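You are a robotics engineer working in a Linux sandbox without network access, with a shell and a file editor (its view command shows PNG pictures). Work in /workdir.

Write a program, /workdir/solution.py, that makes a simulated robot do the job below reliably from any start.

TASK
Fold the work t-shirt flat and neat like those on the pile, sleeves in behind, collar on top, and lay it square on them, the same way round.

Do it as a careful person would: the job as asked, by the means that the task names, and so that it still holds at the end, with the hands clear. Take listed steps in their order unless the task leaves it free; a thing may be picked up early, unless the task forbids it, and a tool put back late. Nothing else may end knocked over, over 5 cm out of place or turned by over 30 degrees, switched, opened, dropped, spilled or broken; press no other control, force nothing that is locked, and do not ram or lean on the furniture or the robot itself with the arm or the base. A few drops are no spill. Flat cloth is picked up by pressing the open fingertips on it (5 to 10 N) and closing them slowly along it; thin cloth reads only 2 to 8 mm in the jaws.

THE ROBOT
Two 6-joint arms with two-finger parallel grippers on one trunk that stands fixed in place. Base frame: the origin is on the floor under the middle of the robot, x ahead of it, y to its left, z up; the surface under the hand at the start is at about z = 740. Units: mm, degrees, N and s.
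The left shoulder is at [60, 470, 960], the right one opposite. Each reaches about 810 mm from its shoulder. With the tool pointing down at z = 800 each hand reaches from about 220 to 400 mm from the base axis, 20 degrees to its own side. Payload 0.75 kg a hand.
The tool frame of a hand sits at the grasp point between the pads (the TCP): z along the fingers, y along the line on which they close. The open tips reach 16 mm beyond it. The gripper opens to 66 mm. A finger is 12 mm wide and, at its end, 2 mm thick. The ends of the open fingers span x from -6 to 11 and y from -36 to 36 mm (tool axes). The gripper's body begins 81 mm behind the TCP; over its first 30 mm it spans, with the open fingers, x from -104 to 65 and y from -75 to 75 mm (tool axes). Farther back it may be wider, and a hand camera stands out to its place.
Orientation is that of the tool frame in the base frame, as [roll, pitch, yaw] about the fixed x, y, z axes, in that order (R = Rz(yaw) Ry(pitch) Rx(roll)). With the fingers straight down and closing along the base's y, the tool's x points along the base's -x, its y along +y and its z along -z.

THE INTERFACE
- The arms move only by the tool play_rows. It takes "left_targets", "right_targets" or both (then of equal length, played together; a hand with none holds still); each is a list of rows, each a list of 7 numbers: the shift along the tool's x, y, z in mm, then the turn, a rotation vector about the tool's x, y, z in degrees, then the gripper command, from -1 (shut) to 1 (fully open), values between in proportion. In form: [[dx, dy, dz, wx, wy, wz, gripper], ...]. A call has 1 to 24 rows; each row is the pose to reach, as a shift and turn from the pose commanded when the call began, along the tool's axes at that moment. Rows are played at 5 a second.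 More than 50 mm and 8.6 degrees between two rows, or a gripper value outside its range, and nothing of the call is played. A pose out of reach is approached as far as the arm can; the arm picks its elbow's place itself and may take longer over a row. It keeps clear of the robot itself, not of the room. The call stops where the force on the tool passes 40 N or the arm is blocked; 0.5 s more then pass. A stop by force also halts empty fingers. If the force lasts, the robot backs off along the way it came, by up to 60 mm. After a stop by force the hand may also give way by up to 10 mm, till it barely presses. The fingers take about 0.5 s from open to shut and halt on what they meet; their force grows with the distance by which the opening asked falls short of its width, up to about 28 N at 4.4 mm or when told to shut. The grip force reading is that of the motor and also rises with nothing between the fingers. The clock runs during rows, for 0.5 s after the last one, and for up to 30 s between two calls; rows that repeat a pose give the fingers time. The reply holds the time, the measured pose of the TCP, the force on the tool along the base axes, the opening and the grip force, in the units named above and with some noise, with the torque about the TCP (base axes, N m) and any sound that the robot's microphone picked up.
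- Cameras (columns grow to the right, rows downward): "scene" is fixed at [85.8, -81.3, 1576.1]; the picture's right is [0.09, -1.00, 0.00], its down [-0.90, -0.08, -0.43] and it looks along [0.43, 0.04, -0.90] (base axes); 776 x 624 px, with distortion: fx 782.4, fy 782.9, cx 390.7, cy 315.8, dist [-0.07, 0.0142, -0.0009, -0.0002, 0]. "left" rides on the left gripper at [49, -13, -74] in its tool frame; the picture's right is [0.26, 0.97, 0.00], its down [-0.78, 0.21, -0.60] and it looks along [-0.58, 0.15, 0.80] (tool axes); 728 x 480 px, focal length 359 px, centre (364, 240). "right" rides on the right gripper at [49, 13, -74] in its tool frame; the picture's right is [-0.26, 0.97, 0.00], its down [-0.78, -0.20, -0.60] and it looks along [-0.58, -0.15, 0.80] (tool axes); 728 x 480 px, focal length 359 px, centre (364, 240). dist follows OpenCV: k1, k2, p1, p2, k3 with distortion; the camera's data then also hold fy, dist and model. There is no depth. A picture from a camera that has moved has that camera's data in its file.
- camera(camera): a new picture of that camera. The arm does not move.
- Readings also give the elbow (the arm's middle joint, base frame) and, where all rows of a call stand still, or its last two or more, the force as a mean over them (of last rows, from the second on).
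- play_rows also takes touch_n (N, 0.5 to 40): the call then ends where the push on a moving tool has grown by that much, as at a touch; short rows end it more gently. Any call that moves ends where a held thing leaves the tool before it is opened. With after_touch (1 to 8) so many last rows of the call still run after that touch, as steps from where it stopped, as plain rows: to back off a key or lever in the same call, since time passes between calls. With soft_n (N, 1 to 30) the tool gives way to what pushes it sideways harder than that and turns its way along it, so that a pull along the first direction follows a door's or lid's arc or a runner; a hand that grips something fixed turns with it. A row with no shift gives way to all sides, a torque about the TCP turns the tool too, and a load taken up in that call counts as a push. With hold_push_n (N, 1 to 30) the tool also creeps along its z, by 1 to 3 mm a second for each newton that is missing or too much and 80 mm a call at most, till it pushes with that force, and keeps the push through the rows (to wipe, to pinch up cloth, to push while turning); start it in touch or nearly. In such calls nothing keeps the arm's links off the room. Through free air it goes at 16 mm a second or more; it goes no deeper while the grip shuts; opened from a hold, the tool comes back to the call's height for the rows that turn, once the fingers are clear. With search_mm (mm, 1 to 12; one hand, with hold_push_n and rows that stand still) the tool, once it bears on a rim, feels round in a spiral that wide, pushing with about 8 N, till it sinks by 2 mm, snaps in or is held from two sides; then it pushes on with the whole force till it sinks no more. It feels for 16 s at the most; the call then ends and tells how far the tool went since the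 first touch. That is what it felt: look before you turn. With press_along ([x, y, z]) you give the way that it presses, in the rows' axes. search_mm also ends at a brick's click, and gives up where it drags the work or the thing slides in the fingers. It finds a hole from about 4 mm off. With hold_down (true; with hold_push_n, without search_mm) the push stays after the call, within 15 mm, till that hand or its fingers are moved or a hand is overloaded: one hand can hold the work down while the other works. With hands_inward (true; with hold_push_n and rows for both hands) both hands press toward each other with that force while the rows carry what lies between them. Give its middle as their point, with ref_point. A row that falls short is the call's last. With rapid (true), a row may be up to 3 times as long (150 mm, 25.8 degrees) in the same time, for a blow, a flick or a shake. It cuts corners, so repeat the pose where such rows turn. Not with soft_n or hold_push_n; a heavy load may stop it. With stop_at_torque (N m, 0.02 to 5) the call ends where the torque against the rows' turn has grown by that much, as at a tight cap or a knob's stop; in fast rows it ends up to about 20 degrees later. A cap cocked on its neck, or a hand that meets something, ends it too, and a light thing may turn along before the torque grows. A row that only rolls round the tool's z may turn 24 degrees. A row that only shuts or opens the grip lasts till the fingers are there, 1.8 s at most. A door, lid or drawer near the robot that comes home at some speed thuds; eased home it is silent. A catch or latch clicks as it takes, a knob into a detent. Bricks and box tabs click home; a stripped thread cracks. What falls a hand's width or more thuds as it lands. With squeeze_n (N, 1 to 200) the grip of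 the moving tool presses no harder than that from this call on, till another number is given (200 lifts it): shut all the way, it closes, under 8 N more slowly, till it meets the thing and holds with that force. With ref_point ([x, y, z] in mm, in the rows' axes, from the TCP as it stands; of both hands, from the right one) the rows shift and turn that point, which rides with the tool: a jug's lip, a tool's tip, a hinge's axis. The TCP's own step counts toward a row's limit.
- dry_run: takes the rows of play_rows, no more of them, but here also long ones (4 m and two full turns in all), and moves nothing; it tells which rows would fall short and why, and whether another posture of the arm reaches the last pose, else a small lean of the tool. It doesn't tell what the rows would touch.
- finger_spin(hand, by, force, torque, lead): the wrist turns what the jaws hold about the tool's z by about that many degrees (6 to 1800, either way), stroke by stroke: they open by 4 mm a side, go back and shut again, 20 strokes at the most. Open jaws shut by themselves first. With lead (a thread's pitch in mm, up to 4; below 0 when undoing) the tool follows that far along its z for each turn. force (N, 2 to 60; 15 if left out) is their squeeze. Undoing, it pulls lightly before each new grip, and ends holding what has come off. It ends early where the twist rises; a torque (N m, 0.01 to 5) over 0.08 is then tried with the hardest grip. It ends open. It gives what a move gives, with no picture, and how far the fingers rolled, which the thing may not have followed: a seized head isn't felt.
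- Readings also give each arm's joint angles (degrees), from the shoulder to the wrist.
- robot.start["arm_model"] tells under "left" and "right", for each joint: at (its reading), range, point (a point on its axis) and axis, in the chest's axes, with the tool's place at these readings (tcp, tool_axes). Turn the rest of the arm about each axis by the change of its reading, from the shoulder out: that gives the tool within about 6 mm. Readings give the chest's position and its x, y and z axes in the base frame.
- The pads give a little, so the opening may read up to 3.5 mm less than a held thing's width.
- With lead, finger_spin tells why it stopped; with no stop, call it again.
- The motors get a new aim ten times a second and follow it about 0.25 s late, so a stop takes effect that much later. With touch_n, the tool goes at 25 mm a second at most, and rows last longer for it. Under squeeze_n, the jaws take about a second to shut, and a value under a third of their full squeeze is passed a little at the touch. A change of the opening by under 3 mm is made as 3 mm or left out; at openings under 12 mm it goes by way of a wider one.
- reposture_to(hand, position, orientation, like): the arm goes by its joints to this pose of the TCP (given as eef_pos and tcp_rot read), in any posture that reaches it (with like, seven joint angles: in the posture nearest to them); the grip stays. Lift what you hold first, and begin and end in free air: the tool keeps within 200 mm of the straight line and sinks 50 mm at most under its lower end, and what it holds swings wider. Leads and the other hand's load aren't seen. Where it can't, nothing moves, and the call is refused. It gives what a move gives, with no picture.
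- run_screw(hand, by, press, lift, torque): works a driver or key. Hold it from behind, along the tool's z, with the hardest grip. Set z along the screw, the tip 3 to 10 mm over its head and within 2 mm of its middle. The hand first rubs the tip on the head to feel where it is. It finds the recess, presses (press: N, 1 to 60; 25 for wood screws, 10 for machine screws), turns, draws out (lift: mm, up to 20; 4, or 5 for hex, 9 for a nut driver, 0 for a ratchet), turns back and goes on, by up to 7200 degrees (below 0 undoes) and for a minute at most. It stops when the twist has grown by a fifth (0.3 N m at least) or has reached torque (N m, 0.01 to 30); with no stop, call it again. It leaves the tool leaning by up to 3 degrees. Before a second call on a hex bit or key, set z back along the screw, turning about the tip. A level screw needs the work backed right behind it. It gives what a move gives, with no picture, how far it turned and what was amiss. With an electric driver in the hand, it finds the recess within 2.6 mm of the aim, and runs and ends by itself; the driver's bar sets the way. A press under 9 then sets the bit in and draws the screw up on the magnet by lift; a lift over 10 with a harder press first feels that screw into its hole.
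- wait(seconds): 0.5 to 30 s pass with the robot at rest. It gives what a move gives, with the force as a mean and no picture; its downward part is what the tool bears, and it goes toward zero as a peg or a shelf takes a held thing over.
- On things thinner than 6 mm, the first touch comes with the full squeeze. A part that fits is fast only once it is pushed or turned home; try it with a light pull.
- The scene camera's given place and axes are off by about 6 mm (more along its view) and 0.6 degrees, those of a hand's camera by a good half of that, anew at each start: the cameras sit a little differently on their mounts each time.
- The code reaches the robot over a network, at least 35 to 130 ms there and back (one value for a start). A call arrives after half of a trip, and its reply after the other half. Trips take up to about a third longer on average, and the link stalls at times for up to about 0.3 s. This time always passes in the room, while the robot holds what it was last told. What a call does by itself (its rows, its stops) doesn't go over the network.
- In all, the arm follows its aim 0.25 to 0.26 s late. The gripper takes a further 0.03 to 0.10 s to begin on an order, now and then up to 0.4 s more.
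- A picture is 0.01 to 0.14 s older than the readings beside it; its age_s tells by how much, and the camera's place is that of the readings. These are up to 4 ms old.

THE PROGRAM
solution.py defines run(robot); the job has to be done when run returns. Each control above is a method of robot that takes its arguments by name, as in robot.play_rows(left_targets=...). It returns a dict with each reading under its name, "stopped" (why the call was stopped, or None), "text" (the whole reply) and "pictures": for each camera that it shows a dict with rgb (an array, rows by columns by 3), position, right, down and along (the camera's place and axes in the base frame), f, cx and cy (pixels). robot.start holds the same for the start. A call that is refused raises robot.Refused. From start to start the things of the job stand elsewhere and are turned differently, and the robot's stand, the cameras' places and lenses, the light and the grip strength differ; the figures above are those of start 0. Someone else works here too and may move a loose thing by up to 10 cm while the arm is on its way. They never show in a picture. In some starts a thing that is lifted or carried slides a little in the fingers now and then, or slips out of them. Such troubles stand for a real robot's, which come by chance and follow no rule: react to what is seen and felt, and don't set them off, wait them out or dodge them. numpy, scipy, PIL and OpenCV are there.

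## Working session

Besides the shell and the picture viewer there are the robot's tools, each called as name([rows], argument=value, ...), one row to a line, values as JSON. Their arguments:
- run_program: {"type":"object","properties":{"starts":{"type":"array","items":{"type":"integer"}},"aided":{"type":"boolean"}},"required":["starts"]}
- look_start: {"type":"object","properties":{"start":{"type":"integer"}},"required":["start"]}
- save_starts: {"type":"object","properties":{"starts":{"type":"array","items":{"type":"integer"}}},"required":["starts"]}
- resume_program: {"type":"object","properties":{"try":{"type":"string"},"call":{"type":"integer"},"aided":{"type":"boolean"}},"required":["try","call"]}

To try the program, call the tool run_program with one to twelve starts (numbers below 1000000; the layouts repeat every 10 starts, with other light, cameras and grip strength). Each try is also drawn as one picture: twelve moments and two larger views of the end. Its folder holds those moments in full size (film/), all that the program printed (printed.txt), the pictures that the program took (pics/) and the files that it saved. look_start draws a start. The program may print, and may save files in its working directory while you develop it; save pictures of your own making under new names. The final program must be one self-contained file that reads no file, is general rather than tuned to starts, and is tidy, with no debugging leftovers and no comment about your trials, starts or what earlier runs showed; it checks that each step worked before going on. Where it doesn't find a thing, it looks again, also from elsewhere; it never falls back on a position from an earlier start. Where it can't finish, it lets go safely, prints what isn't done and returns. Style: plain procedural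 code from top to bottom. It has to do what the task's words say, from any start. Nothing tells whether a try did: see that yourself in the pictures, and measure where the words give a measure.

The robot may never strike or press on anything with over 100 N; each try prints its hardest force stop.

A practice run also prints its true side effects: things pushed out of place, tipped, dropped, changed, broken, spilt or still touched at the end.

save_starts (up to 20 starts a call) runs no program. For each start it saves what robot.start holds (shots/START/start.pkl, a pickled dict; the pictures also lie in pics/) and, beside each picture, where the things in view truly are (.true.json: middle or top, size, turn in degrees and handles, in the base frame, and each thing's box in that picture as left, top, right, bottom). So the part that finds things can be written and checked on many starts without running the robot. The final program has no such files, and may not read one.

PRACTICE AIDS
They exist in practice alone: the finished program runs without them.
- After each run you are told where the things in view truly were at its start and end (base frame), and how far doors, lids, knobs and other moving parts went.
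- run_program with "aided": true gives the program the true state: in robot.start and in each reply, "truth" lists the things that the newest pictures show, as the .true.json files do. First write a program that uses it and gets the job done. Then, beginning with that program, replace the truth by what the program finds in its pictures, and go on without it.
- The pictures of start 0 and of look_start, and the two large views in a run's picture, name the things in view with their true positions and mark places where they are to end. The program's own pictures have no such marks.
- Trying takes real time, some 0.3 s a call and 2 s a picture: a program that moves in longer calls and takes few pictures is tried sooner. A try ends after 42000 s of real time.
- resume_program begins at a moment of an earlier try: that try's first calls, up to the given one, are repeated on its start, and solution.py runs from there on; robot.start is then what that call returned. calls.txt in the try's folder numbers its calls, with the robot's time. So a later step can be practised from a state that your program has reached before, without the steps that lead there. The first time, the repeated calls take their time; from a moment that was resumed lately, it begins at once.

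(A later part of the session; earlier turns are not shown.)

View /workdir/pics/m.png

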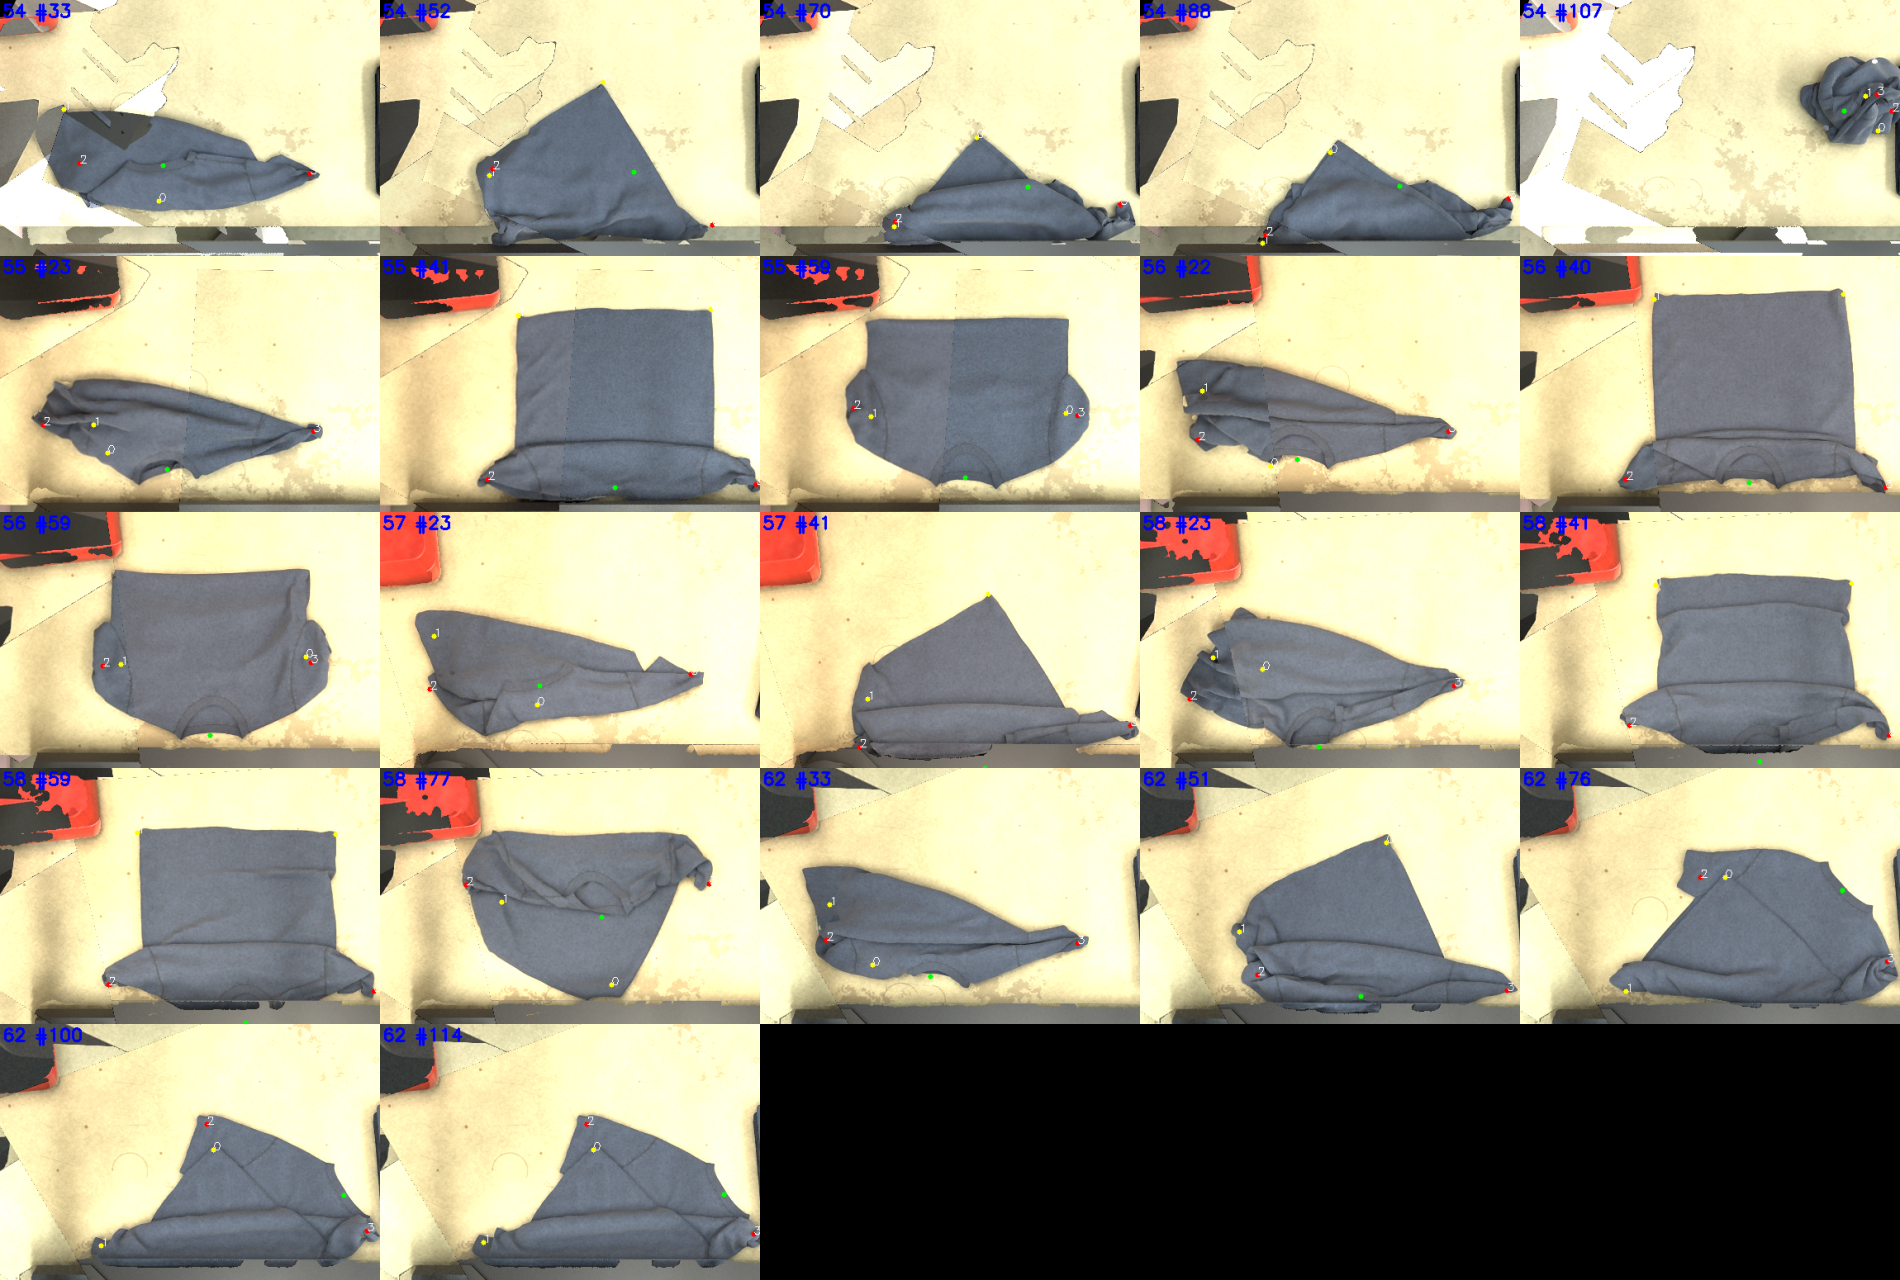

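```bash
cd /workdir && ls src tools && wc -l src/*.py && cat exp.py
```

```text
src:
a_head.py
b_motion.py
c_vision.py
d_find.py
e_hands.py
f_pile.py
g_steps.py
z_run.py

tools:
brief.sh
build.py
cam.py
collars.py
dev.py
fake.py
hooks.py
keep.sh
lib0.py
lib1.py
lib2.py
lib3.py
mk.py
mock.py
mont.py
push3.py
pv.py
reg_test.py
seq.py
sim_push.py
t_mock.py
tv.py
zv.py
   54 src/a_head.py
  226 src/b_motion.py
  148 src/c_vision.py
  214 src/d_find.py
   74 src/e_hands.py
  149 src/f_pile.py
  190 src/g_steps.py
    7 src/z_run.py
 1062 total
def run(robot):
    try:
        begin(robot)
        see_pile(); state['home'] = state['pile']
        slide_pile(out_of_the_way, 50)
        start_afresh([0, 0.2])
        ends = spread_out()
        checkpoint('spread')
        fold_across(ends)
        views, mask = see_shirt()
        checkpoint('smooth')
        half, length = measure_half(views, mask)
    except Exception:
        note(_tb.format_exc())
```

```bash
cd /workdir && cat src/a_head.py src/b_motion.py src/c_vision.py
```

```text
"""Folds the t-shirt like those on the pile and lays it on them. Units: mm and degrees, base frame."""
import re

import cv2
import numpy as np
from scipy.ndimage import gaussian_filter
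from scipy.optimize import least_squares
from scipy.spatial.transform import Rotation

TABLE = 740.0
PILE_TOP = 779.0
SHOULDER = {'left': np.array([60.0, 470, 960]), 'right': np.array([60.0, -470, 960])}
HANDS = ('left', 'right')

state = {}


class Trouble(Exception):
    """A step did not work."""


# ---------------------------------------------------------------- plane geometry

def way(deg):
    return np.array([np.cos(np.radians(deg)), np.sin(np.radians(deg))])


def bearing(v):
    return np.degrees(np.arctan2(v[1], v[0]))


def wrap(deg):
    return (deg + 180) % 360 - 180


def turned(deg, r):
    r = np.asarray(r, float)
    c, s = np.cos(np.radians(deg)), np.sin(np.radians(deg))
    return np.stack([c * r[..., 0] - s * r[..., 1], s * r[..., 0] + c * r[..., 1]], -1)


def placed(pose, r):
    """Point r of a thing whose pose is (x, y, turn)."""
    return pose[..., :2] + turned(pose[..., 2], r)


def relative(pose, p):
    return turned(-pose[2], np.asarray(p, float) - pose[:2])


def at(xy, z):
    xy = np.asarray(xy, float)
    return np.concatenate([xy, np.broadcast_to(z, xy.shape[:-1])[..., None]], -1)


# ---------------------------------------------------------------- moving the hands
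# A hand's aim is [x, y, z, head, lean x, lean y, grip]: the jaws close across the heading, and the
# fingertips lean away from straight down by the lean vector.

TIP = 16.0
HAND_POINTS = np.array([[x, y, z] for x in (-104, 0, 68) for y in (-75, 0, 75) for z in (-81, -96, -111)]
                       + [[-135, 0, -125], [75, 0, -65], [45, 0, -170], [0, 45, -170], [0, -45, -170]], float)


def azimuth(hand, p):
    return bearing(np.asarray(p[:2]) - SHOULDER[hand][:2])


def tool_axes(head, lean):
    turn = Rotation.from_rotvec([lean[1], -lean[0], 0], degrees=True) * Rotation.from_euler('z', head, degrees=True)
    return turn.as_matrix() * [-1, 1, -1]


def pointing(lean):
    tilt = np.radians(np.hypot(*lean))
    return np.append(np.radians(lean) * np.sinc(tilt / np.pi), -np.cos(tilt))


def reaches(hand, p, lean):
    """Whether the arm's links and joint ranges allow this pose."""
    upper, fore = 305.8, 300.0
    wrist = p - 200 * pointing(lean) - SHOULDER[hand]
    out, span = np.hypot(*wrist[:2]), np.linalg.norm(wrist)
    if not 150 < span < 597 or out < 60:
        return False
    rise = np.arctan2(wrist[2], out) + np.arccos((upper ** 2 + span ** 2 - fore ** 2) / (2 * upper * span))
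    forearm = (wrist - upper * np.append(wrist[:2] / out * np.cos(rise), np.sin(rise))) / fore
    return 10.5 < np.degrees(rise) < 170 and forearm @ pointing(lean) > np.cos(np.radians(119))


def clears(p, head, lean):
    """Whether the hand's body stays off the table and off the platform that the arms stand on."""
    body = p + HAND_POINTS @ tool_axes(head, lean).T
    return body[:, 2].min() > TABLE + 15 and ((body[:, 0] > 188) | (body[:, 2] > 848)).all()


def least_lean(hand, p, lean):
    """The lean, with as much added outward as the reach to p needs."""
    out = way(azimuth(hand, p))
    for extra in range(125):
        if reaches(hand, p, lean + extra * out):
            return lean + extra * out
    raise Trouble(f'the {hand} hand cannot reach {np.round(p)}')


def measured(hand):
    return np.array(state['reply'][hand + '_eef_pos'], float)


def width(hand):
    return state['reply'][hand + '_grip_width']


def aim(hand):
    return state[hand][:3].copy()


def adopt_reading(hand, grip):
    """Takes the measured pose for the aim."""
    p = measured(hand)
    axes = Rotation.from_euler('xyz', state['reply'][hand + '_tcp_rot'], degrees=True).as_matrix()
    z = axes[:, 2]
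    lean = way(bearing(z)) * np.degrees(np.arctan2(np.hypot(*z[:2]), -z[2]))
    x = Rotation.from_rotvec([-lean[1], lean[0], 0], degrees=True).apply(-axes[:, 0])
    state[hand] = np.array([*p, azimuth(hand, p) + wrap(bearing(x) - azimuth(hand, p)), *lean, grip])


def goal(p=None, head=None, lean=None, grip=None):
    """A waypoint. What is left out stays; a plain number as lean means away from the shoulder."""
    return p, head, lean, grip


def tips_to(hand, p, head):
    """The waypoint that brings the fingertips to p, as upright as the reach allows."""
    p, lean = np.asarray(p, float), np.zeros(2)
    for _ in range(3):
        lean = least_lean(hand, p - TIP * pointing(lean), np.zeros(2))
    return goal(p - TIP * pointing(lean), head, lean)


def within_range(hand, pose):
    out = azimuth(hand, pose)
    return np.array([*pose[:3], np.clip(pose[3], out - 171, out + 171), *least_lean(hand, pose[:3], pose[4:6]), pose[6]])


def next_aim(hand, last, waypoint):
    p, head, lean, grip = waypoint
    new = last.copy()
    if p is not None:
        arm = p - SHOULDER[hand]
        new[:3] = SHOULDER[hand] + arm * min(1, 792 / np.linalg.norm(arm))
    if head is not None:
        new[3] = head
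    if lean is not None:
        new[4:6] = lean * way(azimuth(hand, new)) if np.isscalar(lean) else lean
    if grip is not None:
        new[6] = grip
    return within_range(hand, new)


def rows_between(starts, ends, step, turn):
    """Equally many aims for each hand, no farther apart than a row may be."""
    count = 1
    while True:
        rows, excess = {}, 0
        for hand in starts:
            rows[hand] = np.linspace(starts[hand], ends[hand], count + 1)
            for row in rows[hand][1:-1]:
                row[:] = within_range(hand, row)
            change = np.diff(rows[hand], axis=0)
            turns = Rotation.from_matrix([tool_axes(row[3], row[4:6]) for row in rows[hand]])
            angle = np.degrees((turns[:-1].inv() * turns[1:]).magnitude().max())
            limit = turn if change[:, [0, 1, 2, 4, 5]].any() else 23
            excess = max(excess, np.linalg.norm(change[:, :3], axis=1).max() / step,
                         np.abs(change[:, 3]).max() / 30, angle / limit)
        if excess <= 1:
            return {hand: list(rows[hand][1:]) for hand in rows}
        if count > 200:
            raise Trouble('no smooth way to the pose')
        count = max(count + 1, int(count * min(excess, 4)))


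def play(rows, rapid):
    """Plays the rows. Gives None, or how many were played where the last of these fell short."""
    targets = {}
    for hand in rows:
        axes = tool_axes(state[hand][3], state[hand][4:6])
        targets[hand + '_targets'] = [
            [*(axes.T @ (row[:3] - aim(hand))).tolist(),
             *Rotation.from_matrix(axes.T @ tool_axes(row[3], row[4:6])).as_rotvec(degrees=True).tolist(),
             float(row[6])] for row in rows[hand]]
    try:
        reply = state['reply'] = state['robot'].play_rows(**targets, rapid=rapid)
    except state['robot'].Refused as refusal:
        raise Trouble(f'a move was refused: {refusal}')
    short = re.search(r'out of reach.*?row (\d+)', reply['text'])
    for hand in rows:
        state[hand] = rows[hand][int(short[1]) - 1 if short else -1].copy()
    trace_move(rows)  #D
    for hand in rows:
        if reply['stopped'] or f'{hand} hand out of reach' in reply['text']:
            adopt_reading(hand, state[hand][6])
    if reply['stopped']:
        raise Trouble(reply['stopped'])
    return short and int(short[1])


def move(step=45, rapid=False, **ways):
    """Takes the hands (left=, right=) together through their lists of waypoints. A row that falls short is passed by."""
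    limits = (85, 17) if rapid else (step, 8)
    last = {hand: state[hand] for hand in ways}
    rows = {hand: [] for hand in ways}
    for i in range(max(map(len, ways.values()))):
        new = {hand: next_aim(hand, last[hand], ways[hand][i] if i < len(ways[hand]) else goal()) for hand in ways}
        for hand, part in rows_between(last, new, *limits).items():
            rows[hand] += part
        last = new
    misses = 0
    while any(map(len, rows.values())):
        played = play({hand: rows[hand][:24] for hand in rows}, rapid)
        rows = {hand: rows[hand][played or 24:] for hand in rows}
        if played and any(map(len, rows.values())):
            joint = rows_between({hand: state[hand] for hand in rows}, {hand: rows[hand][:2][-1] for hand in rows}, *limits)
            rows = {hand: joint[hand] + rows[hand][2:] for hand in rows}
            misses += 1
        if misses > 5:
            break
    if any(np.linalg.norm(aim(hand) - last[hand][:3]) > 25 for hand in ways):
        raise Trouble('a pose was out of reach')


def shift(hands, by):
    move(**{hand: [goal(aim(hand) + by)] for hand in hands})


def upward_force(hand):
    return state['reply'][hand + '_ft_force'][2]


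def press(free):
    """Lowers the hands till each pushes some 8 N more than it read in free air. An arm is softer farther out."""
    for _ in range(7):
        ways = {}
        for hand in free:
            missing = 8.5 - (upward_force(hand) - free[hand])
            softness = (np.linalg.norm((aim(hand) - SHOULDER[hand])[:2]) / 560) ** 2
            if missing < -8 or missing > 3 and measured(hand)[2] - aim(hand)[2] < 22:
                ways[hand] = [goal(aim(hand) - [0, 0, np.sign(missing) * np.clip(abs(missing) * softness, 2.5, 9)])]
        if not ways:
            return
        move(**ways)


def shut(hands):
    """Closes the fingers slowly. The slight rocking keeps a row from waiting on jaws that cloth has halted."""
    poses = {hand: state[hand].copy() for hand in hands}
    for _ in range(5):
        ways = {}
        for hand, pose in poses.items():
            grips = [*np.linspace(min(1, width(hand) / 33 - 1), -1, 7)[1:], -1, -1, -1]
            ways[hand] = [goal(pose[:3] + at(1.2 * (-1) ** i * way(pose[3]), 0), pose[3], pose[4:6], grip)
                          for i, grip in enumerate(grips)]
        try:
            return move(**ways)
        except Trouble as trouble:
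            for hand in hands:
                poses[hand][2] += 4 if 'force' in str(trouble) and hand in str(trouble) else 0
    raise Trouble('the fingers did not close')


def check_hold(hands):
    for hand in hands:
        if width(hand) < 0.6:
            raise Trouble(f'the {hand} hand holds no cloth')


def release(hands, up=120):
    steps = ((1.5, -0.3), (3, 0.3), (12, 0.3), (up, 1))
    move(**{hand: [goal(aim(hand) + [0, 0, rise], grip=grip) for rise, grip in steps] for hand in hands})


# ---------------------------------------------------------------- pictures and the map of the table

CELL = 2.0
MAP_CORNER = np.array([1000.0, 900.0])
MAP_XY = MAP_CORNER - CELL * np.moveaxis(np.mgrid[0:450, 0:900], 0, -1)


def cell_of(xy):
    return (MAP_CORNER - np.asarray(xy, float)) / CELL


def disc(radius):
    return cv2.getStructuringElement(cv2.MORPH_ELLIPSE, (2 * radius + 1, 2 * radius + 1))


def lookup(chart, xy):
    cell = np.clip(np.rint(cell_of(xy)).astype(int), 0, np.array(chart.shape) - 1)
    return chart[cell[..., 0], cell[..., 1]]


def project(view, points):
    d = (points - view['position']) @ view['axes'].T
    x, y = np.moveaxis(d[..., :2] / np.maximum(d[..., 2:], 1), -1, 0)
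    k1, k2, p1, p2, k3 = view['dist']
    r2 = np.minimum(x * x + y * y, 3)
    s = 1 + r2 * (k1 + r2 * (k2 + r2 * k3))
    bent = np.stack([x * s + 2 * p1 * x * y + p2 * (r2 + 2 * x * x),
                     y * s + 2 * p2 * x * y + p1 * (r2 + 2 * y * y)], -1)
    return bent * view['focal'] + view['centre']


def sample(view, image, xy, z):
    """The values of one of a view's images at the points xy of the level z."""
    uv = np.clip(project(view, at(xy, z)), -9, 9999).astype(np.float32)
    return cv2.remap(image, uv[..., 0], uv[..., 1], cv2.INTER_LINEAR)


def corrected(view, change):
    """The view with its camera turned by change[:3] and shifted by change[3:]."""
    turn = Rotation.from_rotvec(change[:3], degrees=True).as_matrix()
    return {**view, 'axes': view['axes'] @ turn.T, 'position': view['position'] + change[3:]}


def read_picture(picture):
    """Camera data, and each pixel's kind: 1 cloth, -1 table, 0 anything else."""
    view = {'position': np.array(picture['position'], float),
            'axes': np.array([picture[k] for k in ('right', 'down', 'along')], float),
            'focal': np.array([picture['f'], picture.get('fy', picture['f'])]),
            'centre': np.array([picture['cx'], picture['cy']]),
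            'dist': np.zeros(5) if picture.get('dist') is None else picture['dist']}
    colour = np.log(cv2.GaussianBlur(np.asarray(picture['rgb'], np.float32), (0, 0), 1.0) + 8)
    top = sample(view, colour, MAP_XY[110:380:3, 150:750:3], TABLE).reshape(-1, 3)
    top = top[top.min(1) > 0]
    colour -= np.median(top[top.sum(1) >= np.percentile(top.sum(1), 75)], 0)
    blue, green = colour[..., 2] - colour[..., 0], colour[..., 1] - colour[..., 0]
    light = colour.mean(2)
    table = (np.abs(blue) < 0.11) & (np.abs(green) < 0.08) & (light > -0.6)
    cloth = cv2.morphologyEx((cv2.GaussianBlur(blue, (0, 0), 1.0) > 0.38).astype(np.uint8), cv2.MORPH_OPEN, disc(2))
    cloth = cv2.dilate(cloth, disc(2)) & (light < -0.45)
    kind = np.where(cloth, 1, np.where((blue < 0.16) & (light > -0.75), -1, 0)).astype(np.float32)
    other = ((green < -0.4) & (blue < 0.2)).astype(np.float32)
    return {**view, 'grey': light, 'table': table, 'kind': kind, 'other': other}


def table_texture(view):
    """The grain of the bare table as seen from above, and where it shows."""
    bare = cv2.morphologyEx(view['table'].astype(np.uint8), cv2.MORPH_CLOSE, np.ones((5, 5)))
    bare = cv2.erode(bare, np.ones((7, 7))).astype(np.float32)
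    shown = (sample(view, bare, MAP_XY, TABLE) > 0.99).astype(np.float32)

    def mean(image, size):
        return cv2.GaussianBlur(image * shown, (0, 0), size) / (cv2.GaussianBlur(shown, (0, 0), size) + 1e-3)

    grey = sample(view, view['grey'], MAP_XY, TABLE)
    grain = (mean(grey, 0.8) - mean(grey, 4)) * shown
    return grain / (np.sqrt(mean(grain ** 2, 6)) + 0.004), shown


def match_texture(view, reference, reach, half=14):
    """Pixels of the view and the points of the table that they show."""
    grain, shown = table_texture(view)
    padded = np.pad(reference, reach + half)
    pairs = []
    for r in range(half, grain.shape[0] - half, half):
        for c in range(half, grain.shape[1] - half, half):
            patch = np.s_[r - half:r + half, c - half:c + half]
            if shown[patch].mean() < 0.8 or reference[r, c] == 0:
                continue
            size = 2 * (reach + half)
            score = cv2.matchTemplate(padded[r:r + size, c:c + size], grain[patch], cv2.TM_CCORR)
            i, j = np.unravel_index(score[1:-1, 1:-1].argmax(), (2 * reach - 1,) * 2)
            peak = np.maximum(score[i:i + 3, j:j + 3] - 0.6 * score[i + 1, j + 1], 0)
            if score[i + 1, j + 1] > 0.22 * 4 * half ** 2:
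                shift = np.array([i + peak.sum(1) @ [0, 1, 2] / peak.sum(), j + peak.sum(0) @ [0, 1, 2] / peak.sum()])
                pairs.append([MAP_XY[r, c], MAP_XY[r, c] - CELL * (shift - reach)])
    pairs = np.reshape(pairs, (-1, 2, 2))
    return project(view, at(pairs[:, 0], TABLE)), at(pairs[:, 1], TABLE)


def register(view, reference, change):
    """The change of a hand camera's pose that lays its picture on the reference, from a first guess; or None."""
    for reach, scale in ((40, 2), (8, 1)):
        pixels, points = match_texture(corrected(view, change), reference, reach)
        if len(points) < 12:
            return None

        def misfit(x):
            return np.r_[(project(corrected(view, x), points) - pixels).ravel(), x[:3] / 8, x[3:] / 12]

        for loss, size in (('soft_l1', 5), ('cauchy', scale)):
            change = least_squares(misfit, change, loss=loss, f_scale=size).x
    good = np.linalg.norm(project(corrected(view, change), points) - pixels, axis=1) < 2.5
    return change if good.sum() >= max(15, len(good) / 2) else None


def take_view(camera):
    """A new picture, or None where a hand's picture cannot be laid on the table's grain."""
    reply = state['robot'].camera(camera=camera)
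    trace_picture(camera, reply)  #D
    view = read_picture(reply['pictures'][camera])
    if camera != 'scene':
        guesses = [state['change'][camera]] + [np.array([0, 0, yaw, 0, 0, 0.0]) for yaw in (0, 5, -5)]
        found = next((c for c in (register(view, state['grain'], g) for g in guesses) if c is not None), None)
        if found is None:
            return None
        state['change'][camera] = found
        view = corrected(view, found)
    state['grain'] = np.where(state['grain'] == 0, table_texture(view)[0], state['grain'])
    return view


def chart_of(views, *levels):
    """The kinds on the map, from the first view that knows; cloth only where it shows at all the levels."""
    chart = np.zeros(MAP_XY.shape[:2], np.float32)
    for view in views:
        kind = np.min([sample(view, view['kind'], MAP_XY, z) for z in levels], axis=0)
        doubt = cv2.dilate(cv2.erode((np.abs(chart) < 0.5).astype(np.uint8), disc(2)), disc(3))
        chart = np.where((doubt > 0) & (np.abs(kind) > np.abs(chart)), kind, chart)
    return chart



def room_chart(views):
    """How far each cell of the map is from the rim of any other thing on the table."""
    other = np.max([sample(view, view['other'], MAP_XY, TABLE + 60) for view in views], axis=0) > 0.5
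    other = cv2.morphologyEx(other.astype(np.uint8), cv2.MORPH_OPEN, disc(4))
    return cv2.distanceTransform(1 - other, cv2.DIST_L2, 5) * CELL
```

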